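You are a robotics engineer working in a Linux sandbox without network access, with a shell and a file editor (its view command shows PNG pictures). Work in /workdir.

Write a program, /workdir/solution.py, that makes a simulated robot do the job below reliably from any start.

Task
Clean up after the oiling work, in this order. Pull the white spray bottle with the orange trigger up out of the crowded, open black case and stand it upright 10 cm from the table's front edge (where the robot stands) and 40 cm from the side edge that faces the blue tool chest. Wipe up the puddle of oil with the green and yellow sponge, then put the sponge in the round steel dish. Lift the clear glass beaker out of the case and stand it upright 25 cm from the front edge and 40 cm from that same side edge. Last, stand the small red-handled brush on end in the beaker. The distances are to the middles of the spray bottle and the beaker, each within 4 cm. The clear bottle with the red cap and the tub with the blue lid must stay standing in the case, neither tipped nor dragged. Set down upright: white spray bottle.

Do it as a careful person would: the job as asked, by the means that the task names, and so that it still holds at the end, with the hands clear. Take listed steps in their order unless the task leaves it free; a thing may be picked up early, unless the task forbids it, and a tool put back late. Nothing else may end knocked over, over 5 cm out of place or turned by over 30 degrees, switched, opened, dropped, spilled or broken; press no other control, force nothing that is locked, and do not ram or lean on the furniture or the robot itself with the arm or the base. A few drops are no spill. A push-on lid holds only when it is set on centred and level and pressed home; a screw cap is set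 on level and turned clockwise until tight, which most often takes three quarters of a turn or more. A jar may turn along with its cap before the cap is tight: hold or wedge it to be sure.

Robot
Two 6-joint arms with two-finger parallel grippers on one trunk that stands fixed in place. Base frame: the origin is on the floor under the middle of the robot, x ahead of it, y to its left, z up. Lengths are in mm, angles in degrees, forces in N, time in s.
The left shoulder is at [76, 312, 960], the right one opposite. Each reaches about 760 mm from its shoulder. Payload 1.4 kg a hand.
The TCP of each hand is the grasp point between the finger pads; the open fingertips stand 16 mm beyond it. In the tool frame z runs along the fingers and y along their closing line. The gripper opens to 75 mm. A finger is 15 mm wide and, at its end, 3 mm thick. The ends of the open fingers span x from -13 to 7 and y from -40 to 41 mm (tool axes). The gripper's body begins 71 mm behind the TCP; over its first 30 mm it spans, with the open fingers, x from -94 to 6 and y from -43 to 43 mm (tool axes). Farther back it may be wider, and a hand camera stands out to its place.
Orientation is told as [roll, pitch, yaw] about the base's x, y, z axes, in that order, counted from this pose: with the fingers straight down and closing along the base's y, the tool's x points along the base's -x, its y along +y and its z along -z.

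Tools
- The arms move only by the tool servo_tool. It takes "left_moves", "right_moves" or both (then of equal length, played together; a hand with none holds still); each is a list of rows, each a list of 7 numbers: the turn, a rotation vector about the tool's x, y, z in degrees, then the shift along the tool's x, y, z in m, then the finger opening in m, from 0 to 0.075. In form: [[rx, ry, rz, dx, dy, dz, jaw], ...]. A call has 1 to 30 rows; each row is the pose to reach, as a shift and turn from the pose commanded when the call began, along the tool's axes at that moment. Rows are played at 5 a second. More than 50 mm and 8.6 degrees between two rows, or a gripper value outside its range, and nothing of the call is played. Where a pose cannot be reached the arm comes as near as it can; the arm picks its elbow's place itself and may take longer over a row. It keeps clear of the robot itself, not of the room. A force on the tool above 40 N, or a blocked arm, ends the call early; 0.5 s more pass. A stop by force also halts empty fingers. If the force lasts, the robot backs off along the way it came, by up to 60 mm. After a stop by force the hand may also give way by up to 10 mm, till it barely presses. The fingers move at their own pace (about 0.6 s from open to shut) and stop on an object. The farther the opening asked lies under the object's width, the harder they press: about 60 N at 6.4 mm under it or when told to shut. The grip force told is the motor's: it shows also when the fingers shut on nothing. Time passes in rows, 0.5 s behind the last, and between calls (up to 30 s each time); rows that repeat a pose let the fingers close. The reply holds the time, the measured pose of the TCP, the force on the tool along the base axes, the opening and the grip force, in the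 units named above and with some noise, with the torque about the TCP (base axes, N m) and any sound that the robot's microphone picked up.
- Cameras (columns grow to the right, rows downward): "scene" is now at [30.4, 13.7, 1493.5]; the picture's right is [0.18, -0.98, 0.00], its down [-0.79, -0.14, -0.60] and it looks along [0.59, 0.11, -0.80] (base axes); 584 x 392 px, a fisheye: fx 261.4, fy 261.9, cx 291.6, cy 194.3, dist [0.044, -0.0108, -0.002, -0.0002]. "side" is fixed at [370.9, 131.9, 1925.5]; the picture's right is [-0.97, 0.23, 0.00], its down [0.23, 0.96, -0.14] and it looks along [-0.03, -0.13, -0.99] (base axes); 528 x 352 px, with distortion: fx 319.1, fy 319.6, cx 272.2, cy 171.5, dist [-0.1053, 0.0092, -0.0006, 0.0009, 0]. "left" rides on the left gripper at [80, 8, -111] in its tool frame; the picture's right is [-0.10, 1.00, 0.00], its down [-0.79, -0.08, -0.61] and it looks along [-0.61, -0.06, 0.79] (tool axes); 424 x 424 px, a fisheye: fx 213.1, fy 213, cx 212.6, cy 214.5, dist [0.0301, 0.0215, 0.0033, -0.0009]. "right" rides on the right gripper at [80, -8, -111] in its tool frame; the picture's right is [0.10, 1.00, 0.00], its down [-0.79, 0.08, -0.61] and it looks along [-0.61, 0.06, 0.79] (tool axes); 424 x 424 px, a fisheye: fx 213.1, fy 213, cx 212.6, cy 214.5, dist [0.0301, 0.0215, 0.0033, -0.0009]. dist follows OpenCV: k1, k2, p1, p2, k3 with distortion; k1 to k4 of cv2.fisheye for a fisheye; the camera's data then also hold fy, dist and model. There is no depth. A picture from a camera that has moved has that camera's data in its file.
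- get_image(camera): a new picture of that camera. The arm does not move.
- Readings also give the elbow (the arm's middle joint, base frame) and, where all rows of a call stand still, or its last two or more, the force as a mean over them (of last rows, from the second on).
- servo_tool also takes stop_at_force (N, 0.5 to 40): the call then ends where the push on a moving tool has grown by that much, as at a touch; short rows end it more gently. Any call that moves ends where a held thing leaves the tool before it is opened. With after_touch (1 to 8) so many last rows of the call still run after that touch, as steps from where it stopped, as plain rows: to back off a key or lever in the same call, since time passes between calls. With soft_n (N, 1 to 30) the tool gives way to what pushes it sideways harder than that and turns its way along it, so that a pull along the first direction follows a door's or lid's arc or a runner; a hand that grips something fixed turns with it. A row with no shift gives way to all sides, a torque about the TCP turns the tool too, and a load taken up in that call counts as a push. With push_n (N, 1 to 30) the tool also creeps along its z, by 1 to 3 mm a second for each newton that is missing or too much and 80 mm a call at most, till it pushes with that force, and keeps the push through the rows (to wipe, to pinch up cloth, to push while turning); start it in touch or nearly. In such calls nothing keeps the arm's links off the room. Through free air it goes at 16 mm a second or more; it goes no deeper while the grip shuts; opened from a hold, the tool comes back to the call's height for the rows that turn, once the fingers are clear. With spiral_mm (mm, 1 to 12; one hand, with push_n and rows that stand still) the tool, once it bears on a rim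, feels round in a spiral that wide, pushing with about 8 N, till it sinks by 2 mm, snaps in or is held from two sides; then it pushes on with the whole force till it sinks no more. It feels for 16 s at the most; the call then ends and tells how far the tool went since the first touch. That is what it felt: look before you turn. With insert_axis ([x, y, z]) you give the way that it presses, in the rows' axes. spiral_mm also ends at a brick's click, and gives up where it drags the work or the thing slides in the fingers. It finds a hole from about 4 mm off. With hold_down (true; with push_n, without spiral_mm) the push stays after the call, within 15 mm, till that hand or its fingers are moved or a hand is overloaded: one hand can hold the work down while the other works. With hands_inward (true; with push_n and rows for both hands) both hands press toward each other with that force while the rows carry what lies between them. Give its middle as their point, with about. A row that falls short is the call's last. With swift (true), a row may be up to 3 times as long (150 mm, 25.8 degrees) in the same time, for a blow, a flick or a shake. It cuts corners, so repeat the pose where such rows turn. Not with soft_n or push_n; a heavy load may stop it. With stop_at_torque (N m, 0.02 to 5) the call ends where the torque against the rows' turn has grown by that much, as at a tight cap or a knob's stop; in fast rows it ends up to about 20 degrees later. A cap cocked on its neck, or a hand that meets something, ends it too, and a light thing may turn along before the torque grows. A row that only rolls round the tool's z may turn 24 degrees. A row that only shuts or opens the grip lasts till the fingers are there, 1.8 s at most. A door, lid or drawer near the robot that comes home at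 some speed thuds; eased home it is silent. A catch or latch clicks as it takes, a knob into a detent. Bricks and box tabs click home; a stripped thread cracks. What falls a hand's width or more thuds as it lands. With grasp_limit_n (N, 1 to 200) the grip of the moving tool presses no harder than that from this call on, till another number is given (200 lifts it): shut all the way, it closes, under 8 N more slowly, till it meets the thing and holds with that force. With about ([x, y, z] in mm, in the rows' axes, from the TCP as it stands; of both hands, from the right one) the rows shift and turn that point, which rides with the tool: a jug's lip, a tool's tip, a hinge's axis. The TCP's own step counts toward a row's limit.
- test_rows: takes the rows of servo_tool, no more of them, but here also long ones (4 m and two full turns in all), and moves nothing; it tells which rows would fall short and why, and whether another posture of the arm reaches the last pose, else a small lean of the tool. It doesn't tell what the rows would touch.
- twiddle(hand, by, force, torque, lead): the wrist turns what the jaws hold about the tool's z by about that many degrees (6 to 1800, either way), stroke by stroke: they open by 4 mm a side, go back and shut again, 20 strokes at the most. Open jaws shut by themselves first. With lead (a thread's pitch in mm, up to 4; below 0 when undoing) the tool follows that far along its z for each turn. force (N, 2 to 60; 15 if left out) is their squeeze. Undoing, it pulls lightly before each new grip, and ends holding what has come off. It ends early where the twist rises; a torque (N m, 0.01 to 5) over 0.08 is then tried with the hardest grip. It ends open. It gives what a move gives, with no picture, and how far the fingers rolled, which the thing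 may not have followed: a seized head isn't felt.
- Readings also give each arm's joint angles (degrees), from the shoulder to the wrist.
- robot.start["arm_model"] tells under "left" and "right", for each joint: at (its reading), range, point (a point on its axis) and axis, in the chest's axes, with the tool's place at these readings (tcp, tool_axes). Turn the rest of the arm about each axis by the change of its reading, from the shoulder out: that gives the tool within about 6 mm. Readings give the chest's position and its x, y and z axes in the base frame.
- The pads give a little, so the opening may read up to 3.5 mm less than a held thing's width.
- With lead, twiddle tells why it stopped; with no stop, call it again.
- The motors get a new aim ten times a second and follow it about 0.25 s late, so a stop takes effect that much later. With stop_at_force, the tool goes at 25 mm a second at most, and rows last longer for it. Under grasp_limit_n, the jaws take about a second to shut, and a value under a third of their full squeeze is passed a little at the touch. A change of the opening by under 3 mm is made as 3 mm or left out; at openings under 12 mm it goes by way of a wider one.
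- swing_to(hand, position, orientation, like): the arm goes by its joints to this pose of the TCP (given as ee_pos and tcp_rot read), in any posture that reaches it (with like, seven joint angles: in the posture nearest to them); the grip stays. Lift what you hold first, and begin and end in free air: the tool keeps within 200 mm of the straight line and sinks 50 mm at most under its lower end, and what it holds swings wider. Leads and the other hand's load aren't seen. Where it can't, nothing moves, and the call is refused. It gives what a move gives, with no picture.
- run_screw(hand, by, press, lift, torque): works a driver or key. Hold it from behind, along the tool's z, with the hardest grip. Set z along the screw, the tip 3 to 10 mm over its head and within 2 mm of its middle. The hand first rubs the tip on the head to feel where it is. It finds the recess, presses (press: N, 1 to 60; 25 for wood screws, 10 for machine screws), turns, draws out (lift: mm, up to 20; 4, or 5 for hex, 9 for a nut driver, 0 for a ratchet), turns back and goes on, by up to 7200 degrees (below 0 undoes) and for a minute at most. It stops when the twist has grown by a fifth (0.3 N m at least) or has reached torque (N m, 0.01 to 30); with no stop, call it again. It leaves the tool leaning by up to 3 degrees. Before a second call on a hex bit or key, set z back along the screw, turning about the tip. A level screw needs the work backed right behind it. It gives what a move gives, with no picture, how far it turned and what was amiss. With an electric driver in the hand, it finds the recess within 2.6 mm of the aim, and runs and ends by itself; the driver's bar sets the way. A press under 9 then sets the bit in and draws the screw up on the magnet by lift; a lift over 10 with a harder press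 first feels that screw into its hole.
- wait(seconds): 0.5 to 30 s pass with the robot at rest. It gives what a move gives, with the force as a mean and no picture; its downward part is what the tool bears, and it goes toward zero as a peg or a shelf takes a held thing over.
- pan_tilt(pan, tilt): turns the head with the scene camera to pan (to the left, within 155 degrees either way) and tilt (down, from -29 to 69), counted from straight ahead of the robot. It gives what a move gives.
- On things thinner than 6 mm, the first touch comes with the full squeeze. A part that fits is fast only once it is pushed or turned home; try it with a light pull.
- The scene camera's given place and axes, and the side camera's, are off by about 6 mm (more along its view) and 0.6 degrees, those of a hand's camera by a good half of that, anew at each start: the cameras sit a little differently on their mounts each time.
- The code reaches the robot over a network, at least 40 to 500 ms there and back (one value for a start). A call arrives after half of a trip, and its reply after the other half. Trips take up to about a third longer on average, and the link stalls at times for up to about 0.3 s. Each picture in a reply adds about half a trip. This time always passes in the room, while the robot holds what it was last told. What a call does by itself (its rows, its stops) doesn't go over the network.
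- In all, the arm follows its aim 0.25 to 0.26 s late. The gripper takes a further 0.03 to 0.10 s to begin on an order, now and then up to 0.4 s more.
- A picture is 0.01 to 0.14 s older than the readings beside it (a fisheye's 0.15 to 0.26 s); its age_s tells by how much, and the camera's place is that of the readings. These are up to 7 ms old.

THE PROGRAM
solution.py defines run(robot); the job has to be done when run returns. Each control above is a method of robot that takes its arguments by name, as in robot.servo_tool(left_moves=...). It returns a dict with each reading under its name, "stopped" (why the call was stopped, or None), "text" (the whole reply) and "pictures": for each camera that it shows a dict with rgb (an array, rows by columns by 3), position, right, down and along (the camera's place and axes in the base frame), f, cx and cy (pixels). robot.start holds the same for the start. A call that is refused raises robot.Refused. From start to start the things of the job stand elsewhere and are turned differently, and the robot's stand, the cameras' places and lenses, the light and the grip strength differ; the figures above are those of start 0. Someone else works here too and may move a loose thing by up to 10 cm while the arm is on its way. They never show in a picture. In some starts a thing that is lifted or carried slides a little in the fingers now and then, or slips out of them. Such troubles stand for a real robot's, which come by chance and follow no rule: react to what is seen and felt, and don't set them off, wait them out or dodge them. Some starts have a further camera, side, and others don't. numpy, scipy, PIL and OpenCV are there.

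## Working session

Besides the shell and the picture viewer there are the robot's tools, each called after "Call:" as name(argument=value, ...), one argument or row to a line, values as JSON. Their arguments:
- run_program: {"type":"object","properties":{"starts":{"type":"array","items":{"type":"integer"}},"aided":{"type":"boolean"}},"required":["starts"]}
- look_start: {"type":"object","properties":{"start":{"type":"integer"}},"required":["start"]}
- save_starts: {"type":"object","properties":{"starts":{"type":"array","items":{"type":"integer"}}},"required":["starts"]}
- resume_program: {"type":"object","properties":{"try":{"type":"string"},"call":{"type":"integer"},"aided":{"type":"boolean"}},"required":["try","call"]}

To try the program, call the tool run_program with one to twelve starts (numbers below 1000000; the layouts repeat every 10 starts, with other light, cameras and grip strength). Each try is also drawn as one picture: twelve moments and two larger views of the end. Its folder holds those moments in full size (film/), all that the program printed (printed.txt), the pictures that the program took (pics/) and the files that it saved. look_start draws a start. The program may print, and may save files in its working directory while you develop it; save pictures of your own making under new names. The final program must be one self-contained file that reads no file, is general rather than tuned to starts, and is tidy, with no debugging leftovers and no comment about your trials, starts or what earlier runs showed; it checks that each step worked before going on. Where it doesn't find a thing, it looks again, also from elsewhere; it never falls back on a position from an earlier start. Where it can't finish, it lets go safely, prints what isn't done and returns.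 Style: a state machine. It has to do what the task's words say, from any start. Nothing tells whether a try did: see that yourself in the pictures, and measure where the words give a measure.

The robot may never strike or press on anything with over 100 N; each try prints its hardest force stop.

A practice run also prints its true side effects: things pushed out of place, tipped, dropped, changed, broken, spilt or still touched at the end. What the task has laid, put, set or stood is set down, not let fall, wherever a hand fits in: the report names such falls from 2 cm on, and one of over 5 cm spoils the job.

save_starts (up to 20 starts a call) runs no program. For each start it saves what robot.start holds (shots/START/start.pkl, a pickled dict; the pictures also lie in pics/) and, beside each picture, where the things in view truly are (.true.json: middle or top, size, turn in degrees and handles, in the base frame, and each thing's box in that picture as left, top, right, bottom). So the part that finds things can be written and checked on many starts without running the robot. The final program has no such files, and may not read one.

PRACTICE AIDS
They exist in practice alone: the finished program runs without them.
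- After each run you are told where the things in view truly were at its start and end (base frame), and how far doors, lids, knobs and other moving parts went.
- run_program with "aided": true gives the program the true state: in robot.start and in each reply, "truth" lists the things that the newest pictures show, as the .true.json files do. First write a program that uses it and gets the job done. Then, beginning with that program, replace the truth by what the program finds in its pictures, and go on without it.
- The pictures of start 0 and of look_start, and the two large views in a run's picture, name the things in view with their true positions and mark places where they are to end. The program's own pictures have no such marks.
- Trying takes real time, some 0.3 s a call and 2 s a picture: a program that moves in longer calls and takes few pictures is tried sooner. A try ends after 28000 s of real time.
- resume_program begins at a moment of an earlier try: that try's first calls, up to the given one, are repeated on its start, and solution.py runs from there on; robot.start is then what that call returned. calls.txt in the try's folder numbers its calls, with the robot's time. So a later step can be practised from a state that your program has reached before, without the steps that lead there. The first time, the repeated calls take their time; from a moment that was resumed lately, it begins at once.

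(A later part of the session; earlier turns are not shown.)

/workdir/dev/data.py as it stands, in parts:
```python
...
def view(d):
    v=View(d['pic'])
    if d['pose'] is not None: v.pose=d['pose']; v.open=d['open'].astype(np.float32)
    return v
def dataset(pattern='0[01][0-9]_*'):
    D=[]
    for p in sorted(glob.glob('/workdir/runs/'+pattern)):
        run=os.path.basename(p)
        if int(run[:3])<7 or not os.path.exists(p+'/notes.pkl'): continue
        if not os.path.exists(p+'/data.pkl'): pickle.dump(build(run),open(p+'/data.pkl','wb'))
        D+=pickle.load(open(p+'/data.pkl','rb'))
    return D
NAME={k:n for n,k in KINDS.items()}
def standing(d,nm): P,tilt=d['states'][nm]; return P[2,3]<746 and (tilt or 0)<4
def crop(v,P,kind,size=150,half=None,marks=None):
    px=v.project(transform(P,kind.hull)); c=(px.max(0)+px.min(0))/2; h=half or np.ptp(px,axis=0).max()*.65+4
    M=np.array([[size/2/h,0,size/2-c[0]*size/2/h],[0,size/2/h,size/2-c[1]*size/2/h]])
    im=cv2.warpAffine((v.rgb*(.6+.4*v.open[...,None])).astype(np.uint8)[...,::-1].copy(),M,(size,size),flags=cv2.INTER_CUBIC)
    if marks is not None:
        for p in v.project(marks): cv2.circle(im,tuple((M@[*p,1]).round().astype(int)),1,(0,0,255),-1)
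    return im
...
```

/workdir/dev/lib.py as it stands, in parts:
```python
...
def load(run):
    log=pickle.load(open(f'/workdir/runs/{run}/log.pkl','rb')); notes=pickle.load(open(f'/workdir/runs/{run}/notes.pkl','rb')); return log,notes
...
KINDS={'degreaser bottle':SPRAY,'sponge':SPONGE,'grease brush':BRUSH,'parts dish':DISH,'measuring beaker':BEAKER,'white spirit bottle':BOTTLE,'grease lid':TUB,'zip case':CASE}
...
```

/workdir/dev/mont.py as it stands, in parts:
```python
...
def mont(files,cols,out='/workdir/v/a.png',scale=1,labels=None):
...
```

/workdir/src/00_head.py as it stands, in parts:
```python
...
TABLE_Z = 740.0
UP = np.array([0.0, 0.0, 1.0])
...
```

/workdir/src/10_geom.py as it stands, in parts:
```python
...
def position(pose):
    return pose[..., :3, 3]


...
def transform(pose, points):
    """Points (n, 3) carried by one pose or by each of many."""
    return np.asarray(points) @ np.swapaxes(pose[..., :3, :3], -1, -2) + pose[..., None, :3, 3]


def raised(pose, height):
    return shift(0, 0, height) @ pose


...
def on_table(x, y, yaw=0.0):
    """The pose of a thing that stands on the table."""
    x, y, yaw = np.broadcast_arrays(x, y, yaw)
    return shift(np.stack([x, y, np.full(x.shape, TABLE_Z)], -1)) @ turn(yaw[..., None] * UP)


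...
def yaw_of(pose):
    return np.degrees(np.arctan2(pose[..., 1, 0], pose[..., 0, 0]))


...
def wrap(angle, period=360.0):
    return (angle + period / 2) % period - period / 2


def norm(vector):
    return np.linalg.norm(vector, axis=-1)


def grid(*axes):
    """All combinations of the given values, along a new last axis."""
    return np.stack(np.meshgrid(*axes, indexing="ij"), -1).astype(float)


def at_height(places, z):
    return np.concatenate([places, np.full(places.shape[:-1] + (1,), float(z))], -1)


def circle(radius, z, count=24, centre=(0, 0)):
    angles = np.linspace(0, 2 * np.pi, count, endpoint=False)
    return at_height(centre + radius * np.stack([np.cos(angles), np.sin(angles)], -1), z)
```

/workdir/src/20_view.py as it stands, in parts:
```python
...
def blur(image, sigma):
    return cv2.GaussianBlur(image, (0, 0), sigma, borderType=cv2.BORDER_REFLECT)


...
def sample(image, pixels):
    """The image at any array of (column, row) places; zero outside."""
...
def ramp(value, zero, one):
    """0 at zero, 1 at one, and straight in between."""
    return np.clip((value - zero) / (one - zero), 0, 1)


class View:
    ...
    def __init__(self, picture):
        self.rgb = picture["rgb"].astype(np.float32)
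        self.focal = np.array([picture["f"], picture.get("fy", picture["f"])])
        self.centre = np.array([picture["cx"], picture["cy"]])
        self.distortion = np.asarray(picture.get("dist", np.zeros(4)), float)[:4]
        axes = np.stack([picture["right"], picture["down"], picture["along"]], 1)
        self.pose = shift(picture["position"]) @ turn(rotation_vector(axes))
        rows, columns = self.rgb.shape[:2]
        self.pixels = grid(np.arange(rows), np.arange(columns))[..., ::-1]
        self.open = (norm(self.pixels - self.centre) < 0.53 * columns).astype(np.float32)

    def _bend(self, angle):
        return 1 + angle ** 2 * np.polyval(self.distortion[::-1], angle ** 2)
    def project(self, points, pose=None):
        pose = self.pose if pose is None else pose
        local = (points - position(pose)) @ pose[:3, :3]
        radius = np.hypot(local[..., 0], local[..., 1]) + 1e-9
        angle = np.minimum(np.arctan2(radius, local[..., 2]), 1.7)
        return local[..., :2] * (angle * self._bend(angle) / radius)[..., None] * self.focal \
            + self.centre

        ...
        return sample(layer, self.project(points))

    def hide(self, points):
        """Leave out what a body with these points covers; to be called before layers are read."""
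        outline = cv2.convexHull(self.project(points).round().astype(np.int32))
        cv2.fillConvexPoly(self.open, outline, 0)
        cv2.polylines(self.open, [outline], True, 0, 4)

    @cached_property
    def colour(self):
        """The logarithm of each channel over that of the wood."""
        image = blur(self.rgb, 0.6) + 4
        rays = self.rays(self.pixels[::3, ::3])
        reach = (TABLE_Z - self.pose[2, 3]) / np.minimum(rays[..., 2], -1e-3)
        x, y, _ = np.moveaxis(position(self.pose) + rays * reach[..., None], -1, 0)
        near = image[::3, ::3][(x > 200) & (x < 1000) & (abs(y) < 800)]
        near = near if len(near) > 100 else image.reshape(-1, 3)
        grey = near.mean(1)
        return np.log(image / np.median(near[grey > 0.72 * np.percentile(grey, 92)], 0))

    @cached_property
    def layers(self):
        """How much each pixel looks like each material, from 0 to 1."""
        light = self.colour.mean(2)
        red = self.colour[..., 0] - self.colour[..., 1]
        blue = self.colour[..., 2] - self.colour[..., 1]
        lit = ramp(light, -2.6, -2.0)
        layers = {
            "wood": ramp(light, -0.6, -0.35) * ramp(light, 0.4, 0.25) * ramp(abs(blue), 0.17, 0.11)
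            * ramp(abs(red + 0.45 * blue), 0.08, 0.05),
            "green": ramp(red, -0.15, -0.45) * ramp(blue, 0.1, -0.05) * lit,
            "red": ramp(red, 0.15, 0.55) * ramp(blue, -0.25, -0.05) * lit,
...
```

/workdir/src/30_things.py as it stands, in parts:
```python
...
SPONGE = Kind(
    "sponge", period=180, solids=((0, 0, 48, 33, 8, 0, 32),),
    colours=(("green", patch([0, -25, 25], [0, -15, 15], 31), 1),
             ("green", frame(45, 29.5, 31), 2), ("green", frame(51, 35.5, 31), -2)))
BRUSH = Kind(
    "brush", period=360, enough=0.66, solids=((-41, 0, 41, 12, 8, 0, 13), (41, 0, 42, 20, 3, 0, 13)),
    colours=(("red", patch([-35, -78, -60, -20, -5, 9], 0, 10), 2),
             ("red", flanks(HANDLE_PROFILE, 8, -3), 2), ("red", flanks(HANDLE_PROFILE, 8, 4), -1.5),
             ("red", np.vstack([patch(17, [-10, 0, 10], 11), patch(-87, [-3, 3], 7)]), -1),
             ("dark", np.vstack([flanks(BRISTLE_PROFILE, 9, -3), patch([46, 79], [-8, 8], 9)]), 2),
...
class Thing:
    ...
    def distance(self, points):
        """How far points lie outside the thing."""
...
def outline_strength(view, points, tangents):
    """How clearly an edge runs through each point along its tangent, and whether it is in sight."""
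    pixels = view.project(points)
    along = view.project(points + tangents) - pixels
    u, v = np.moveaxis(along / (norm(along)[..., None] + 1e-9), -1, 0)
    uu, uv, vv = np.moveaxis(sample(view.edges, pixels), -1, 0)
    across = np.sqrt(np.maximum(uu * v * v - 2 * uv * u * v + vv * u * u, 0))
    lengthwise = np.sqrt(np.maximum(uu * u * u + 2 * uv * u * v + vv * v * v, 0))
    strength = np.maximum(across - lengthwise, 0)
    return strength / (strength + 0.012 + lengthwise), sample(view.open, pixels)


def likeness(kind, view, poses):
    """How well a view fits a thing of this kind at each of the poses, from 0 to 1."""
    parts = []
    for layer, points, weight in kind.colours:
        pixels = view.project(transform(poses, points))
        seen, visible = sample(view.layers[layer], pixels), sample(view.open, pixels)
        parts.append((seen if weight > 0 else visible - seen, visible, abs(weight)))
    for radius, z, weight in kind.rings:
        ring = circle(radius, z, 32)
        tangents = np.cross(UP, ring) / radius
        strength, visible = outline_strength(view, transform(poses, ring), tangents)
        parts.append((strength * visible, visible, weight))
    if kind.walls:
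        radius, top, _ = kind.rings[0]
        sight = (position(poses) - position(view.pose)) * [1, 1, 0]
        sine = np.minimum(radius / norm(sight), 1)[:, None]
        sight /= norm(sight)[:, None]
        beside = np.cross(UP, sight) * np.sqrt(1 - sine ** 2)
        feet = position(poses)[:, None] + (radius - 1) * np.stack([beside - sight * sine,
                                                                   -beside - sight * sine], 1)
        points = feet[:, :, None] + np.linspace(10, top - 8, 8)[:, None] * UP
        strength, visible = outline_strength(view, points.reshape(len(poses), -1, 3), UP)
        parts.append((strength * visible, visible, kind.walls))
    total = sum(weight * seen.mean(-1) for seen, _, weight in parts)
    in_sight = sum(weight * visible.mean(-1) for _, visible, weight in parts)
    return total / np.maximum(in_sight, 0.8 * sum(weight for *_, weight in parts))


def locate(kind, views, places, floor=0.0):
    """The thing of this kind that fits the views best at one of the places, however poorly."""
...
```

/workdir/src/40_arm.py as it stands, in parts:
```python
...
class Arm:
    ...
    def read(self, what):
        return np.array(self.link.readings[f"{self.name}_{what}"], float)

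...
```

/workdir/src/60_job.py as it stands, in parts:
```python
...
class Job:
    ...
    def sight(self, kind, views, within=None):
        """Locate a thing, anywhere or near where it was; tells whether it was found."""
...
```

```bash
cd /workdir && python3 - <<'E'
import re
p='src/20_view.py'; s=open(p).read()
s=s.replace('''    def hide(self, points):
        """Leave out what a body with these points covers; to be called before layers are read."""
        outline = cv2.convexHull(self.project(points).round().astype(np.int32))
        cv2.fillConvexPoly(self.open, outline, 0)
        cv2.polylines(self.open, [outline], True, 0, 4)
''','''    def _paint(self, image, points, value):
        outline = cv2.convexHull(self.project(points).round().astype(np.int32))
        cv2.fillConvexPoly(image, outline, value)
        cv2.polylines(image, [outline], True, value, 4)

    def hide(self, points):
        """Leave out what a body with these points covers; to be called before layers are read."""
        self._paint(self.open, points, 0)

    def screen(self, bodies):
        """From now on count what lies behind these convex bodies as out of sight."""
        self.depth = np.full(self.open.shape, 1e4, np.float32)
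        distances = [float(norm(body.mean(0) - position(self.pose))) for body in bodies]
        for index in np.argsort(distances)[::-1]:
            self._paint(self.depth, bodies[index], distances[index])

    def sees(self, points):
        """The pixels of points, and whether nothing known stands before them."""
        pixels = self.project(points)
        return pixels, norm(points - position(self.pose)) < sample(self.depth, pixels)
''')
s=s.replace('''        self.open = (norm(self.pixels - self.centre) < 0.53 * columns).astype(np.float32)
''','''        self.open = (norm(self.pixels - self.centre) < 0.53 * columns).astype(np.float32)
        self.screen([])
''')
open(p,'w').write(s)
p='src/30_things.py'; s=open(p).read()
s=s.replace('''    @cached_property
    def hull(self):
        """Points on its surface."""
        points = []
        for x, y, half_x, half_y, radius, bottom, top in self.solids:
            for z in np.linspace(bottom, top, 2 + (top - bottom) // 45):
                ring = circle(radius, z, 12)
                points.append(ring + [x, y, 0]
                              + np.sign(ring.round(3)) * [half_x - radius, half_y - radius, 0])
        return np.vstack(points)
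''','''    @cached_property
    def slabs(self):
        """Its solids cut into low slices, each as points on its lower and upper outline."""
        slabs = []
        for x, y, half_x, half_y, radius, bottom, top in self.solids:
            ring = circle(radius, 0, 12)
            ring += np.sign(ring.round(3)) * [half_x - radius, half_y - radius, 0] + [x, y, 0]
            heights = np.linspace(bottom, top, 2 + (top - bottom) // 45)
            slabs += [np.vstack([ring + low * UP, ring + high * UP])
                      for low, high in zip(heights, heights[1:])]
        return slabs

    @cached_property
    def hull(self):
        return np.unique(np.vstack(self.slabs), axis=0)
''')
s=s.replace('''    pixels = view.project(points)
    along = view.project(points + tangents) - pixels''','''    pixels, unscreened = view.sees(points)
    along = view.project(points + tangents) - pixels''')
s=s.replace("    return strength / (strength + 0.012 + lengthwise), sample(view.open, pixels)","    visible = sample(view.open, pixels) * unscreened\n    return strength / (strength + 0.012 + lengthwise) * visible, visible")
s=s.replace('''        pixels = view.project(transform(poses, points))
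        seen, visible = sample(view.layers[layer], pixels), sample(view.open, pixels)
''','''        pixels, unscreened = view.sees(transform(poses, points))
        seen, visible = (sample(image, pixels) * unscreened for image in (view.layers[layer], view.open))
''')
s=s.replace("parts.append((strength * visible, visible,","parts.append((strength, visible,")
open(p,'w').write(s)
E
cd dev && cat > ev.py <<'E'
from data import *
import multiprocessing as mp
OPAQUE=('degreaser bottle','white spirit bottle','grease lid','sponge')
def prepared(d,nm):
    v=view(d); kind=KINDS[nm]
    others=[Thing(KINDS[n],d['states'][n][0]) for n in KINDS if n!=nm and n!='zip case' and not (d['load']==KINDS[n].name)]
    v.screen([transform(t.pose,s) for t in others if NAME[t.kind] in OPAQUE for s in t.kind.slabs])
    return v,others
def cases(nm,D,far=450,vis=.55,scene=True):
    out=[]
    for d in D:
        if not standing(d,nm) or d['load']==KINDS[nm].name: continue
        P=d['states'][nm][0]
        if d['cam']=='scene':
            if not scene: continue
        elif norm(position(P)-position(d['pose']))>far: continue
        v,o=prepared(d,nm); px,u=v.sees(transform(P,KINDS[nm].hull))
        f=(sample(v.open,px)*u).mean()
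        if f>vis: d=dict(d,vis=f); out.append(d)
    return out
def label(d): return '%s.%s:%d%s'%(d['run'][:3],d['run'][9:],d['i'],d['cam'][0])
def one(args):
    d,nm=args; kind=KINDS[nm]; v,others=prepared(d,nm); P=d['states'][nm][0]
    pl=transform(d['corner'],at_height(grid(np.arange(0,560,4),np.arange(0,900,4)).reshape(-1,2),0))[:,:2]
    pl=pl[norm(pl-position(P)[:2])<130]
    for o in others:
        if not (nm=='parts dish' and o.kind is SPONGE) and not (nm=='measuring beaker' and o.kind is BRUSH): pl=pl[o.distance(at_height(pl,TABLE_Z+8))>12]
    near=norm(pl-position(P)[:2])<14; fl=3 if P[2,3]>741.5 else 0
    if not near.any(): return label(d),0,np.zeros(3),0,0,d['vis']
    a=locate(kind,[v],pl,fl); b=locate(kind,[v],pl[norm(pl-position(P)[:2])>38],fl)
    e=np.r_[a.place-position(P)[:2],wrap(yaw_of(a.pose)-yaw_of(P),kind.period) if kind.period else 0]
    return label(d),a.score,e,b.score,fl,d['vis']
if __name__=='__main__':
    nm=sys.argv[1]; D=cases(nm,dataset(sys.argv[2] if len(sys.argv)>2 else '0[0-9][0-9]_*')); D=D[::1+len(D)//260]
    with mp.Pool(2) as p: R=p.map(one,[(d,nm) for d in D])
    for g,sel in (('scene case',lambda r:r[0][-1]=='s' and r[4]),('scene wood',lambda r:r[0][-1]=='s' and not r[4]),('hand case',lambda r:r[0][-1]!='s' and r[4]),('hand wood',lambda r:r[0][-1]!='s' and not r[4])):
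        S=[r for r in R if sel(r)]
        if not S: continue
        good=[r for r in S if norm(r[2][:2])<14 and abs(r[2][2])<15]; E=np.array([r[2] for r in good] or [[0,0,0]])
        print(g,len(good),'/',len(S),'score',(100*np.percentile([r[1] for r in good] or [0],[0,10,50,90])).round(),'rival',(100*np.percentile([r[3] for r in S],[10,50,90,100])).round(),'err',E.mean(0),E.std(0))
        print('    bad',*['%s %.2f v%.1f %s'%(r[0],r[1],r[5],r[2].round().astype(int)) for r in S if not any(r is x for x in good)][:9],sep=' | ')
E
time python3 ev.py 'measuring beaker'; time python3 ev.py 'parts dish'; time python3 ev.py 'degreaser bottle'
```

```text
scene case 40 / 56 score [40. 41. 43. 48.] rival [33. 40. 43. 47.] err [-1.9 -4.6  0. ] [2.6 2.8 0. ]
    bad | 009.3:6s 0.39 v0.7 [-34 -68   0] | 009.3:7s 0.39 v0.7 [-34 -68   0] | 009.3:104s 0.40 v0.7 [-35 -68   0] | 009.7:6s 0.40 v0.8 [-54 -36   0] | 009.7:7s 0.39 v0.8 [-55 -36   0] | 009.7:107s 0.39 v0.8 [-55 -36   0] | 010.7:6s 0.41 v0.7 [-60 -37   0] | 010.7:7s 0.41 v0.7 [-60 -34   0] | 011.17:16s 0.44 v0.8 [-58 -40   0]
scene wood 7 / 9 score [38. 38. 39. 45.] rival [31. 34. 37. 40.] err [ 3.8 -6.6  0. ] [3.7 1.6 0. ]
    bad | 010.0:203s 0.36 v0.6 [52 47  0] | 010.1:217s 0.40 v0.7 [51 47  0]
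hand case 45 / 49 score [32. 46. 55. 60.] rival [30. 36. 44. 58.] err [-1.1 -4.   0. ] [2.1 2.7 0. ]
    bad | 007.0:37l 0.55 v0.8 [-91 -38   0] | 007.0:52l 0.58 v0.7 [-92 -38   0] | 010.0:35l 0.58 v0.8 [-90 -37   0] | 010.0:49l 0.58 v0.7 [-93 -38   0]
hand wood 21 / 22 score [36. 41. 58. 63.] rival [29. 33. 38. 41.] err [-2.5 -3.1  0. ] [2.3 2.1 0. ]
    bad | 010.0:200r 0.32 v0.9 [-28 -50   0]
scene wood 65 / 71 score [51. 56. 77. 81.] rival [48. 56. 63. 66.] err [-0.9 -1.8  0. ] [3. 3. 0.]
    bad | 008.0:36s 0.60 v1.0 [-48 -41   0] | 008.0:52s 0.60 v1.0 [-44 -46   0] | 008.0:71s 0.42 v0.7 [-33  20   0] | 011.4:171s 0.49 v0.9 [-32  17   0] | 011.6:55s 0.42 v1.0 [-10  11   0] | 011.8:168s 0.59 v0.8 [114 -58   0]
hand wood 35 / 56 score [53. 70. 76. 87.] rival [39. 53. 60. 64.] err [-0.3 -0.7  0. ] [2.5 2.9 0. ]
    bad | 008.0:10r 0.50 v0.8 [-23  11   0] | 008.0:13r 0.50 v0.7 [  1 116   0] | 008.0:23r 0.57 v0.6 [ 10 -56   0] | 008.0:56r 0.46 v0.7 [-15   2   0] | 009.3:85r 0.36 v0.7 [-16  41   0] | 009.7:87r 0.42 v0.7 [ 49 -92   0] | 010.0:54r 0.50 v0.8 [-19  15   0] | 010.0:57r 0.50 v0.7 [-10 105   0] | 010.0:99r 0.45 v0.7 [ 18 -67   0]
scene case 20 / 37 score [78. 78. 80. 83.] rival [63. 68. 71. 89.] err [-1.9 -6.6  3.9] [1.1 3.  2.4]
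    bad | 007.0:6s 0.82 v1.0 [  1  10 132] | 007.0:7s 0.82 v1.0 [  0  10 133] | 008.0:6s 0.82 v1.0 [  0  10 132] | 008.0:7s 0.82 v1.0 [  0  10 133] | 008.0:36s 0.74 v1.0 [  3   8 128] | 008.0:52s 0.75 v1.0 [  3   8 128] | 008.0:71s 0.82 v1.0 [  0   9 132] | 010.0:6s 0.82 v1.0 [  0  10 132] | 010.0:7s 0.82 v1.0 [  0  10 132]
scene wood 34 / 34 score [68. 73. 80. 84.] rival [48. 57. 61. 62.] err [-0.8 -3.   3.1] [1.4 2.2 2.8]
    bad
hand case 36 / 48 score [82. 86. 91. 95.] rival [60. 71. 87. 89.] err [-0.5 -1.4  0.1] [3.4 4.  3. ]
    bad | 007.0:16l 0.85 v1.0 [-18 -41 137] | 007.0:19l 0.88 v1.0 [ 11  21 132] | 010.0:15l 0.84 v1.0 [-17 -43 132] | 010.1:15l 0.88 v1.0 [ -2 -10 -20] | 010.7:16l 0.88 v1.0 [-28 -39 123] | 011.17:15l 0.89 v1.0 [-22 -33 128] | 011.3:12l 0.87 v1.0 [  72 -111  110] | 011.4:15l 0.88 v1.0 [-29 -41 119] | 011.5:16l 0.88 v1.0 [-25 -40 122]
hand wood 22 / 58 score [60. 82. 89. 94.] rival [57. 74. 90. 97.] err [ 0.7 -1.  -0.3] [1.4 3.5 3.6]
    bad | 007.0:57l 0.61 v0.8 [104 -86  22] | 007.0:60l 0.82 v1.0 [130  49  80] | 007.0:96l 0.91 v0.9 [ -20 -118   39] | 010.0:54r 0.81 v0.8 [ 51  88 -49] | 010.0:96r 0.85 v1.0 [  9  11 179] | 010.0:122l 0.73 v0.9 [104 -63 -20] | 010.0:155r 0.92 v1.0 [ -66   95 -103] | 010.1:56r 0.64 v0.6 [117  95  99] | 010.1:59r 0.92 v0.9 [63 47 64]
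real	0m17.222s
user	0m29.405s
sys	0m1.012s

real	0m10.538s
user	0m17.964s
sys	0m0.594s

real	0m29.080s
user	0m53.161s
sys	0m0.798s
```

```bash
cd /workdir/dev && cat > t_c.py <<'E'
from ev import *
nm=sys.argv[1]; kind=KINDS[nm]; D=cases(nm,dataset(),scene=len(sys.argv)>3); ims=[]; lab=[]
if len(sys.argv)>3: D=[d for d in D if d['cam']=='scene']
k=np.linspace(0,len(D)-1,16).astype(int)
for i in k:
    d=D[i]; v,o=prepared(d,nm); P=d['states'][nm][0]; ims.append(crop(v,P,kind,200)); lab.append(label(d))
    L=v.layers; v.rgb=np.dstack([L[n] for n in sys.argv[2].split(',')])*255; ims.append(crop(v,P,kind,200)); lab.append('')
mont(ims,8,labels=lab)
E
python3 t_c.py 'parts dish' wood,steel,dark
```

```text
(no output)
```

View /workdir/v/a.png

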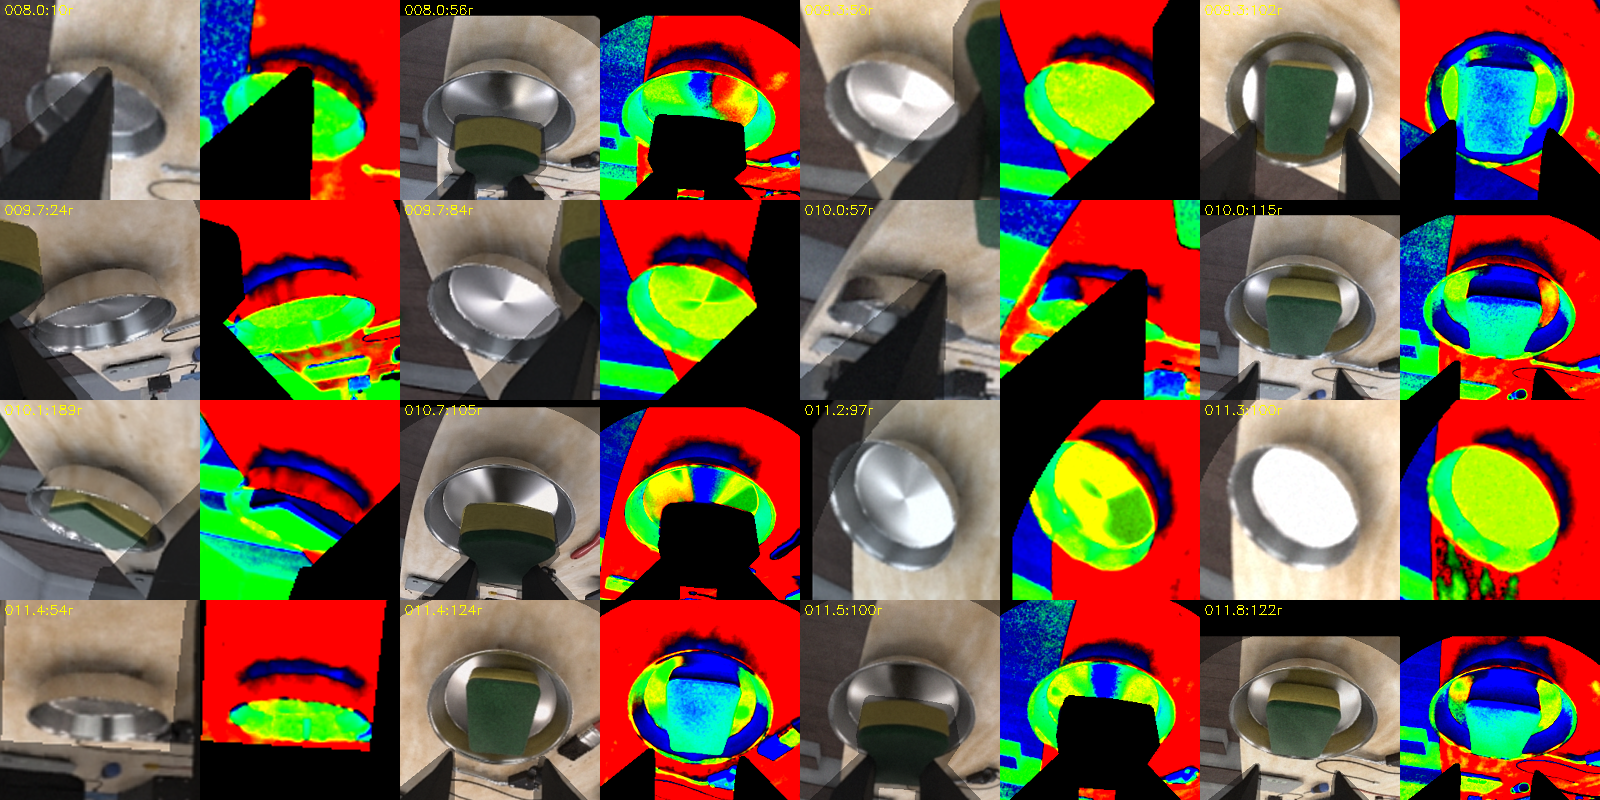

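```bash
cd /workdir/dev && cat > bank.py <<'E'
from ev import *
from scipy.optimize import minimize
from scipy.special import logsumexp
def strength(view,points,tangents,floors):
    pixels,un=view.sees(points); along=view.project(points+tangents)-pixels
    u,v=np.moveaxis(along/(norm(along)[...,None]+1e-9),-1,0); uu,uv,vv=np.moveaxis(sample(view.edges,pixels),-1,0)
    a=np.sqrt(np.maximum(uu*v*v-2*uv*u*v+vv*u*u,0)); l=np.sqrt(np.maximum(uu*u*u+2*uv*u*v+vv*v*v,0)); s=np.maximum(a-l,0); vis=sample(view.open,pixels)*un
    return [((s/(s+f+l)*vis).mean(-1),vis.mean(-1)) for f in floors]
def wallpts(view,poses,r,zs):
    sight=(position(poses)-position(view.pose))*[1,1,0]; sine=np.minimum(35/norm(sight),1)[:,None]; sight/=norm(sight)[:,None]
    b=np.cross(UP,sight)*np.sqrt(1-sine**2); feet=position(poses)[:,None]+r*np.stack([b-sight*sine,-b-sight*sine],1)
    return (feet[:,:,None]+zs[:,None]*UP).reshape(len(poses),-1,3)
def extra(v):
    light=v.colour.mean(2); hue=v.colour[...,2]-v.colour[...,0]; L=dict(v.layers)
    wide=cv2.medianBlur(np.clip(light*60+200,0,255).astype(np.uint8),11).astype(np.float32)/60-200/60
    L['groove']=ramp(wide-light,.03,.3)*v.open; L['crest']=ramp(light-wide,.03,.3)*v.open
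    L['warm']=ramp(blur(hue,.8),.4,.2)*v.open
    L['fabric']=ramp(blur(hue,.8),.2,.4)*ramp(light,-.9,-1.3)*v.open
    return L
def feats(args):
    d,nm=args; v,others=prepared(d,nm); P=d['states'][nm][0]; L=extra(v)
    pl=transform(d['corner'],at_height(grid(np.arange(0,560,4),np.arange(0,900,4)).reshape(-1,2),0))[:,:2]; pl=pl[norm(pl-position(P)[:2])<130]
    for o in others:
        if not (nm=='parts dish' and o.kind is SPONGE) and not (nm=='measuring beaker' and o.kind is BRUSH): pl=pl[o.distance(at_height(pl,TABLE_Z+8))>12]
    pl=np.vstack([pl[norm(pl-position(P)[:2])>14],position(P)[:2]+[-1,-3]+grid(np.arange(-6,7,1.5),np.arange(-6,7,1.5)).reshape(-1,2)])
    fl=3 if P[2,3]>741.5 else 0; poses=raised(on_table(*pl.T),fl); F={}
    def col(name,layer,pts):
        px,un=v.sees(pts); F[name]=((sample(L[layer],px)*un).mean(-1),(sample(v.open,px)*un).mean(-1))
    def ring(r,z,floors):
        c=circle(r,z,32)
        for f,x in zip(floors,strength(v,transform(poses,c),np.cross(UP,c)/r,floors)): F[f'ring{r},{z},{f}']=x
    if nm=='measuring beaker':
        fs=(.012,.05); ring(34.5,94,fs); ring(32,3,fs); ring(34.5,60,fs[:1]); zs=np.linspace(10,86,8)
        for r in (33.5,):
            for f,x in zip(fs,strength(v,wallpts(v,poses,r,zs),UP,fs)): F[f'wall{r},{f}']=x
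        for layer in ('warm','fabric','dark','wood','crest','groove'):
            for r in (29,32.5,39): col(f'w_{layer}{r}',layer,wallpts(v,poses,r,zs))
        for layer in ('groove','crest','wood','fabric'):
            for r in (34.5,41): col(f'r_{layer}{r}',layer,transform(poses,circle(r,94,32)))
    else:
        fs=(.012,.04,.1); ring(74,42,fs); ring(58,14,fs[1:2]); ring(62,14,fs[1:2]); ring(84,42,fs[1:2])
        for layer in ('steel','wood','crest','dark'):
            for r in (30,55,68,73,80,88): col(f'{layer}{r}',layer,transform(poses,circle(r,42,32)))
    return dict(names=list(F),S=np.array([F[k][0] for k in F],np.float32).T,V=np.array([F[k][1] for k in F],np.float32).T,label=label(d),fl=fl,pl=pl-position(P)[:2])
def design(f,idx,sg,neutral):
    S,V=f['S'][:,idx],f['V'][:,idx]; return np.where(sg>0,S,V-S)+neutral*(1-V)
def fit(FS,idx,sg,neutral,w0=None):
    X=[design(f,idx,sg,neutral) for f in FS]
    def loss(w):
        t=0; g=0
        for x in X:
            s=x@w; a=logsumexp(s); b=logsumexp(s[-81:]); t+=a-b; g=g+np.exp(s-a)@x-np.exp(s[-81:]-b)@x[-81:]
        return t/len(X)+2e-5*w@w,g/len(X)+4e-5*w
    r=minimize(loss,np.full(len(idx),5.) if w0 is None else w0,jac=True,method='L-BFGS-B',bounds=[(0,None)]*len(idx),options=dict(maxiter=25)); return r.fun,r.x
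def report(FS,idx,sg,w,neutral):
    for g,sel in (('scene case',lambda f:f['label'][-1]=='s' and f['fl']),('scene wood',lambda f:f['label'][-1]=='s' and not f['fl']),('hand case',lambda f:f['label'][-1]!='s' and f['fl']),('hand wood',lambda f:f['label'][-1]!='s' and not f['fl'])):
        R=[]
        for f in filter(sel,FS):
            s=design(f,idx,sg,neutral)@w/w.sum(); R.append((s[-81:].max(),s[:-81][norm(f['pl'][:-81])>22].max(),f['label']))
        if R: a=np.array([r[:2] for r in R])*100; print(g,(a[:,0]>a[:,1]).sum(),'/',len(a),'true',np.percentile(a[:,0],[0,10,50,90]).round(),'rival',np.percentile(a[:,1],[10,50,90,100]).round(),[r[2] for r in R if r[0]<r[1]][:6])
def features(nm):
    path='/tmp/bank_%s.pkl'%nm[:4]
    if not os.path.exists(path):
        D=cases(nm,dataset('0[0-9][0-9]_*')); D=[d for i,d in enumerate(D) if d['cam']!='scene' or i%2]
        with mp.Pool(2) as p: pickle.dump(p.map(feats,[(d,nm) for d in D]),open(path,'wb'))
    return pickle.load(open(path,'rb'))
if __name__=='__main__':
    FS=features(sys.argv[1]); names=FS[0]['names']; neutral=float(sys.argv[2])
    if len(sys.argv)>3: FS=[f for f in FS if f['fl']==int(sys.argv[3])]
    n=len(names); idx=np.r_[:n,:n]; sg=np.r_[np.ones(n),-np.ones(n)]; w=np.ones(2*n)
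    for keepn in (20,12,9,7,6,5):
        l,w=fit(FS,idx,sg,neutral,w)
        imp=w*np.array([np.mean([design(f,idx,sg,neutral)[-81:].mean(0)-design(f,idx,sg,neutral)[:-81].mean(0) for f in FS],0)])[0]
        if len(idx)<=9: print(round(l,3),[('+-'[int(s<0)]+names[i],round(x,1)) for i,s,x in zip(idx,sg,w)])
        if len(idx)==7: report(FS,idx,sg,w,neutral)
        k=np.argsort(-(abs(imp)+.1*w))[:keepn]; idx,sg,w=idx[k],sg[k],w[k]
E
export OMP_NUM_THREADS=1 OPENBLAS_NUM_THREADS=1; time python3 bank.py 'measuring beaker' .3 3;  python3 bank.py 'measuring beaker' .3 0; python3 bank.py 'parts dish' .45
```

```text
0.064 [('+w_crest32.5', np.float64(12.7)), ('+ring34.5,94,0.012', np.float64(10.1)), ('+w_crest29', np.float64(2.4)), ('+ring32,3,0.012', np.float64(12.6)), ('+ring32,3,0.05', np.float64(2.2)), ('+ring34.5,94,0.05', np.float64(0.0)), ('+wall33.5,0.05', np.float64(7.3)), ('+w_groove39', np.float64(4.5)), ('+w_dark39', np.float64(11.9))]
0.064 [('+w_crest32.5', np.float64(12.7)), ('+ring32,3,0.012', np.float64(14.0)), ('+wall33.5,0.05', np.float64(7.1)), ('+ring34.5,94,0.012', np.float64(10.2)), ('+w_dark39', np.float64(11.6)), ('+w_crest29', np.float64(2.4)), ('+w_groove39', np.float64(4.6))]
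scene case 27 / 28 true [38. 44. 53. 60.] rival [39. 43. 47. 51.] ['011.17:16s']
hand case 49 / 49 true [44. 49. 57. 65.] rival [37. 40. 45. 46.] []
0.066 [('+w_crest32.5', np.float64(12.7)), ('+ring32,3,0.012', np.float64(14.3)), ('+wall33.5,0.05', np.float64(7.8)), ('+ring34.5,94,0.012', np.float64(11.2)), ('+w_dark39', np.float64(12.2)), ('+w_crest29', np.float64(3.0))]
0.046 [('+wall33.5,0.012', np.float64(21.3)), ('+ring34.5,94,0.012', np.float64(15.0)), ('+w_wood32.5', np.float64(11.8)), ('+wall33.5,0.05', np.float64(11.3)), ('+ring32,3,0.012', np.float64(12.5)), ('+ring34.5,94,0.05', np.float64(6.4)), ('-w_warm29', np.float64(7.9)), ('-w_warm39', np.float64(8.3)), ('+w_wood39', np.float64(6.7))]
0.055 [('+wall33.5,0.012', np.float64(22.8)), ('+ring34.5,94,0.012', np.float64(15.7)), ('+w_wood32.5', np.float64(10.1)), ('+ring32,3,0.012', np.float64(14.8)), ('+wall33.5,0.05', np.float64(10.1)), ('+w_wood39', np.float64(3.7)), ('+ring34.5,94,0.05', np.float64(7.8))]
scene wood 5 / 5 true [39. 39. 41. 46.] rival [38. 39. 40. 40.] []
hand wood 22 / 22 true [38. 45. 57. 63.] rival [36. 39. 42. 45.] []
0.057 [('+wall33.5,0.012', np.float64(22.4)), ('+ring34.5,94,0.012', np.float64(16.4)), ('+w_wood32.5', np.float64(12.5)), ('+ring32,3,0.012', np.float64(14.6)), ('+wall33.5,0.05', np.float64(9.5)), ('+ring34.5,94,0.05', np.float64(7.5))]
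0.085 [('+steel30', np.float64(11.7)), ('+ring62,14,0.04', np.float64(17.9)), ('-steel55', np.float64(8.2)), ('+steel68', np.float64(8.4)), ('+ring74,42,0.04', np.float64(13.6)), ('+ring74,42,0.012', np.float64(13.5)), ('-ring84,42,0.04', np.float64(17.9)), ('-wood68', np.float64(6.6)), ('+crest73', np.float64(12.1))]
0.109 [('+ring62,14,0.04', np.float64(20.0)), ('+steel30', np.float64(10.1)), ('+ring74,42,0.012', np.float64(15.8)), ('+ring74,42,0.04', np.float64(16.8)), ('-steel55', np.float64(12.1)), ('-ring84,42,0.04', np.float64(20.6)), ('+steel68', np.float64(9.1))]
scene wood 36 / 37 true [42. 53. 57. 60.] rival [47. 50. 51. 52.] ['008.0:36s']
hand wood 56 / 56 true [49. 51. 57. 65.] rival [47. 48. 50. 51.] []
0.119 [('+ring62,14,0.04', np.float64(19.1)), ('+ring74,42,0.012', np.float64(19.6)), ('+ring74,42,0.04', np.float64(19.4)), ('+steel30', np.float64(10.5)), ('-steel55', np.float64(5.1)), ('-ring84,42,0.04', np.float64(23.3))]
real	0m22.506s
user	0m37.964s
sys	0m0.880s
```

```bash
cd /workdir/dev && cat > t_d.py <<'E'
from bank import *
def go(nm,sets,neutral):
    FS=features(nm); names=FS[0]['names']
    for S in sets:
        idx=np.array([names.index(s[1:]) for s in S]); sg=np.array([1 if s[0]=='+' else -1 for s in S])
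        l,w=fit(FS,idx,sg,neutral); print('%.3f'%l,*['%s %.0f'%x for x in zip(S,w)]); report(FS,idx,sg,w,neutral)
go('measuring beaker',[['+ring34.5,94,0.012','+ring32,3,0.012','+wall33.5,0.012','+w_crest32.5'],['+ring34.5,94,0.012','+ring32,3,0.012','+wall33.5,0.012','+w_crest32.5','-w_crest39','+r_groove34.5','-r_groove41'],['+ring34.5,94,0.012','+ring32,3,0.012','+wall33.5,0.012','+w_crest32.5','+w_warm32.5','-w_warm39','-ring34.5,60,0.012']],.3)
go('parts dish',[['+ring74,42,0.04','+ring62,14,0.04','+steel30','+steel68','-steel80'],['+ring74,42,0.012','+ring62,14,0.04','+steel30','+steel68','-steel80','-wood68','+wood80'],['+ring74,42,0.04','+ring62,14,0.04','+steel30','+crest73','-wood68','+wood80']],.45)
E
export OMP_NUM_THREADS=1 OPENBLAS_NUM_THREADS=1; python3 t_d.py
```

```text
0.176 +ring34.5,94,0.012 19 +ring32,3,0.012 19 +wall33.5,0.012 15 +w_crest32.5 8
scene case 24 / 28 true [29. 36. 46. 50.] rival [34. 35. 38. 40.] ['009.3:7s', '011.17:16s', '011.3:6s', '011.9:16s']
scene wood 4 / 5 true [30. 31. 34. 35.] rival [32. 33. 33. 33.] ['010.0:203s']
hand case 49 / 49 true [43. 47. 54. 60.] rival [31. 36. 41. 46.] []
hand wood 21 / 22 true [29. 35. 46. 50.] rival [28. 34. 38. 40.] ['010.0:200r']
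0.127 +ring34.5,94,0.012 18 +ring32,3,0.012 17 +wall33.5,0.012 9 +w_crest32.5 13 -w_crest39 4 +r_groove34.5 2 -r_groove41 7
scene case 25 / 28 true [37. 41. 49. 54.] rival [38. 40. 44. 45.] ['009.3:7s', '011.17:16s', '011.3:6s']
scene wood 4 / 5 true [34. 36. 40. 40.] rival [36. 37. 38. 38.] ['010.0:203s']
hand case 49 / 49 true [45. 49. 56. 64.] rival [37. 41. 43. 48.] []
hand wood 21 / 22 true [37. 41. 49. 53.] rival [34. 36. 39. 45.] ['010.0:200r']
0.146 +ring34.5,94,0.012 18 +ring32,3,0.012 18 +wall33.5,0.012 10 +w_crest32.5 9 +w_warm32.5 5 -w_warm39 5 -ring34.5,60,0.012 2
scene case 24 / 28 true [34. 38. 48. 51.] rival [36. 37. 40. 42.] ['009.3:7s', '011.17:16s', '011.3:6s', '011.9:16s']
scene wood 4 / 5 true [32. 33. 36. 37.] rival [33. 34. 35. 36.] ['010.0:203s']
hand case 49 / 49 true [45. 48. 56. 63.] rival [33. 38. 42. 43.] []
hand wood 21 / 22 true [33. 38. 46. 49.] rival [32. 34. 37. 43.] ['010.0:200r']
0.124 +ring74,42,0.04 15 +ring62,14,0.04 14 +steel30 12 +steel68 7 -steel80 17
scene wood 36 / 37 true [36. 59. 72. 80.] rival [50. 54. 58. 59.] ['008.0:36s']
hand wood 55 / 56 true [48. 54. 65. 73.] rival [47. 50. 54. 55.] ['010.1:189r']
0.105 +ring74,42,0.012 10 +ring62,14,0.04 18 +steel30 11 +steel68 5 -steel80 11 -wood68 10 +wood80 9
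scene wood 36 / 37 true [39. 56. 67. 74.] rival [50. 55. 58. 62.] ['008.0:36s']
hand wood 55 / 56 true [50. 55. 64. 71.] rival [48. 51. 56. 58.] ['010.1:189r']
0.125 +ring74,42,0.04 17 +ring62,14,0.04 26 +steel30 14 +crest73 6 -wood68 18 +wood80 14
scene wood 35 / 37 true [34. 49. 57. 63.] rival [42. 47. 50. 55.] ['008.0:36s', '011.8:168s']
hand wood 56 / 56 true [48. 50. 56. 62.] rival [43. 46. 51. 53.] []
```

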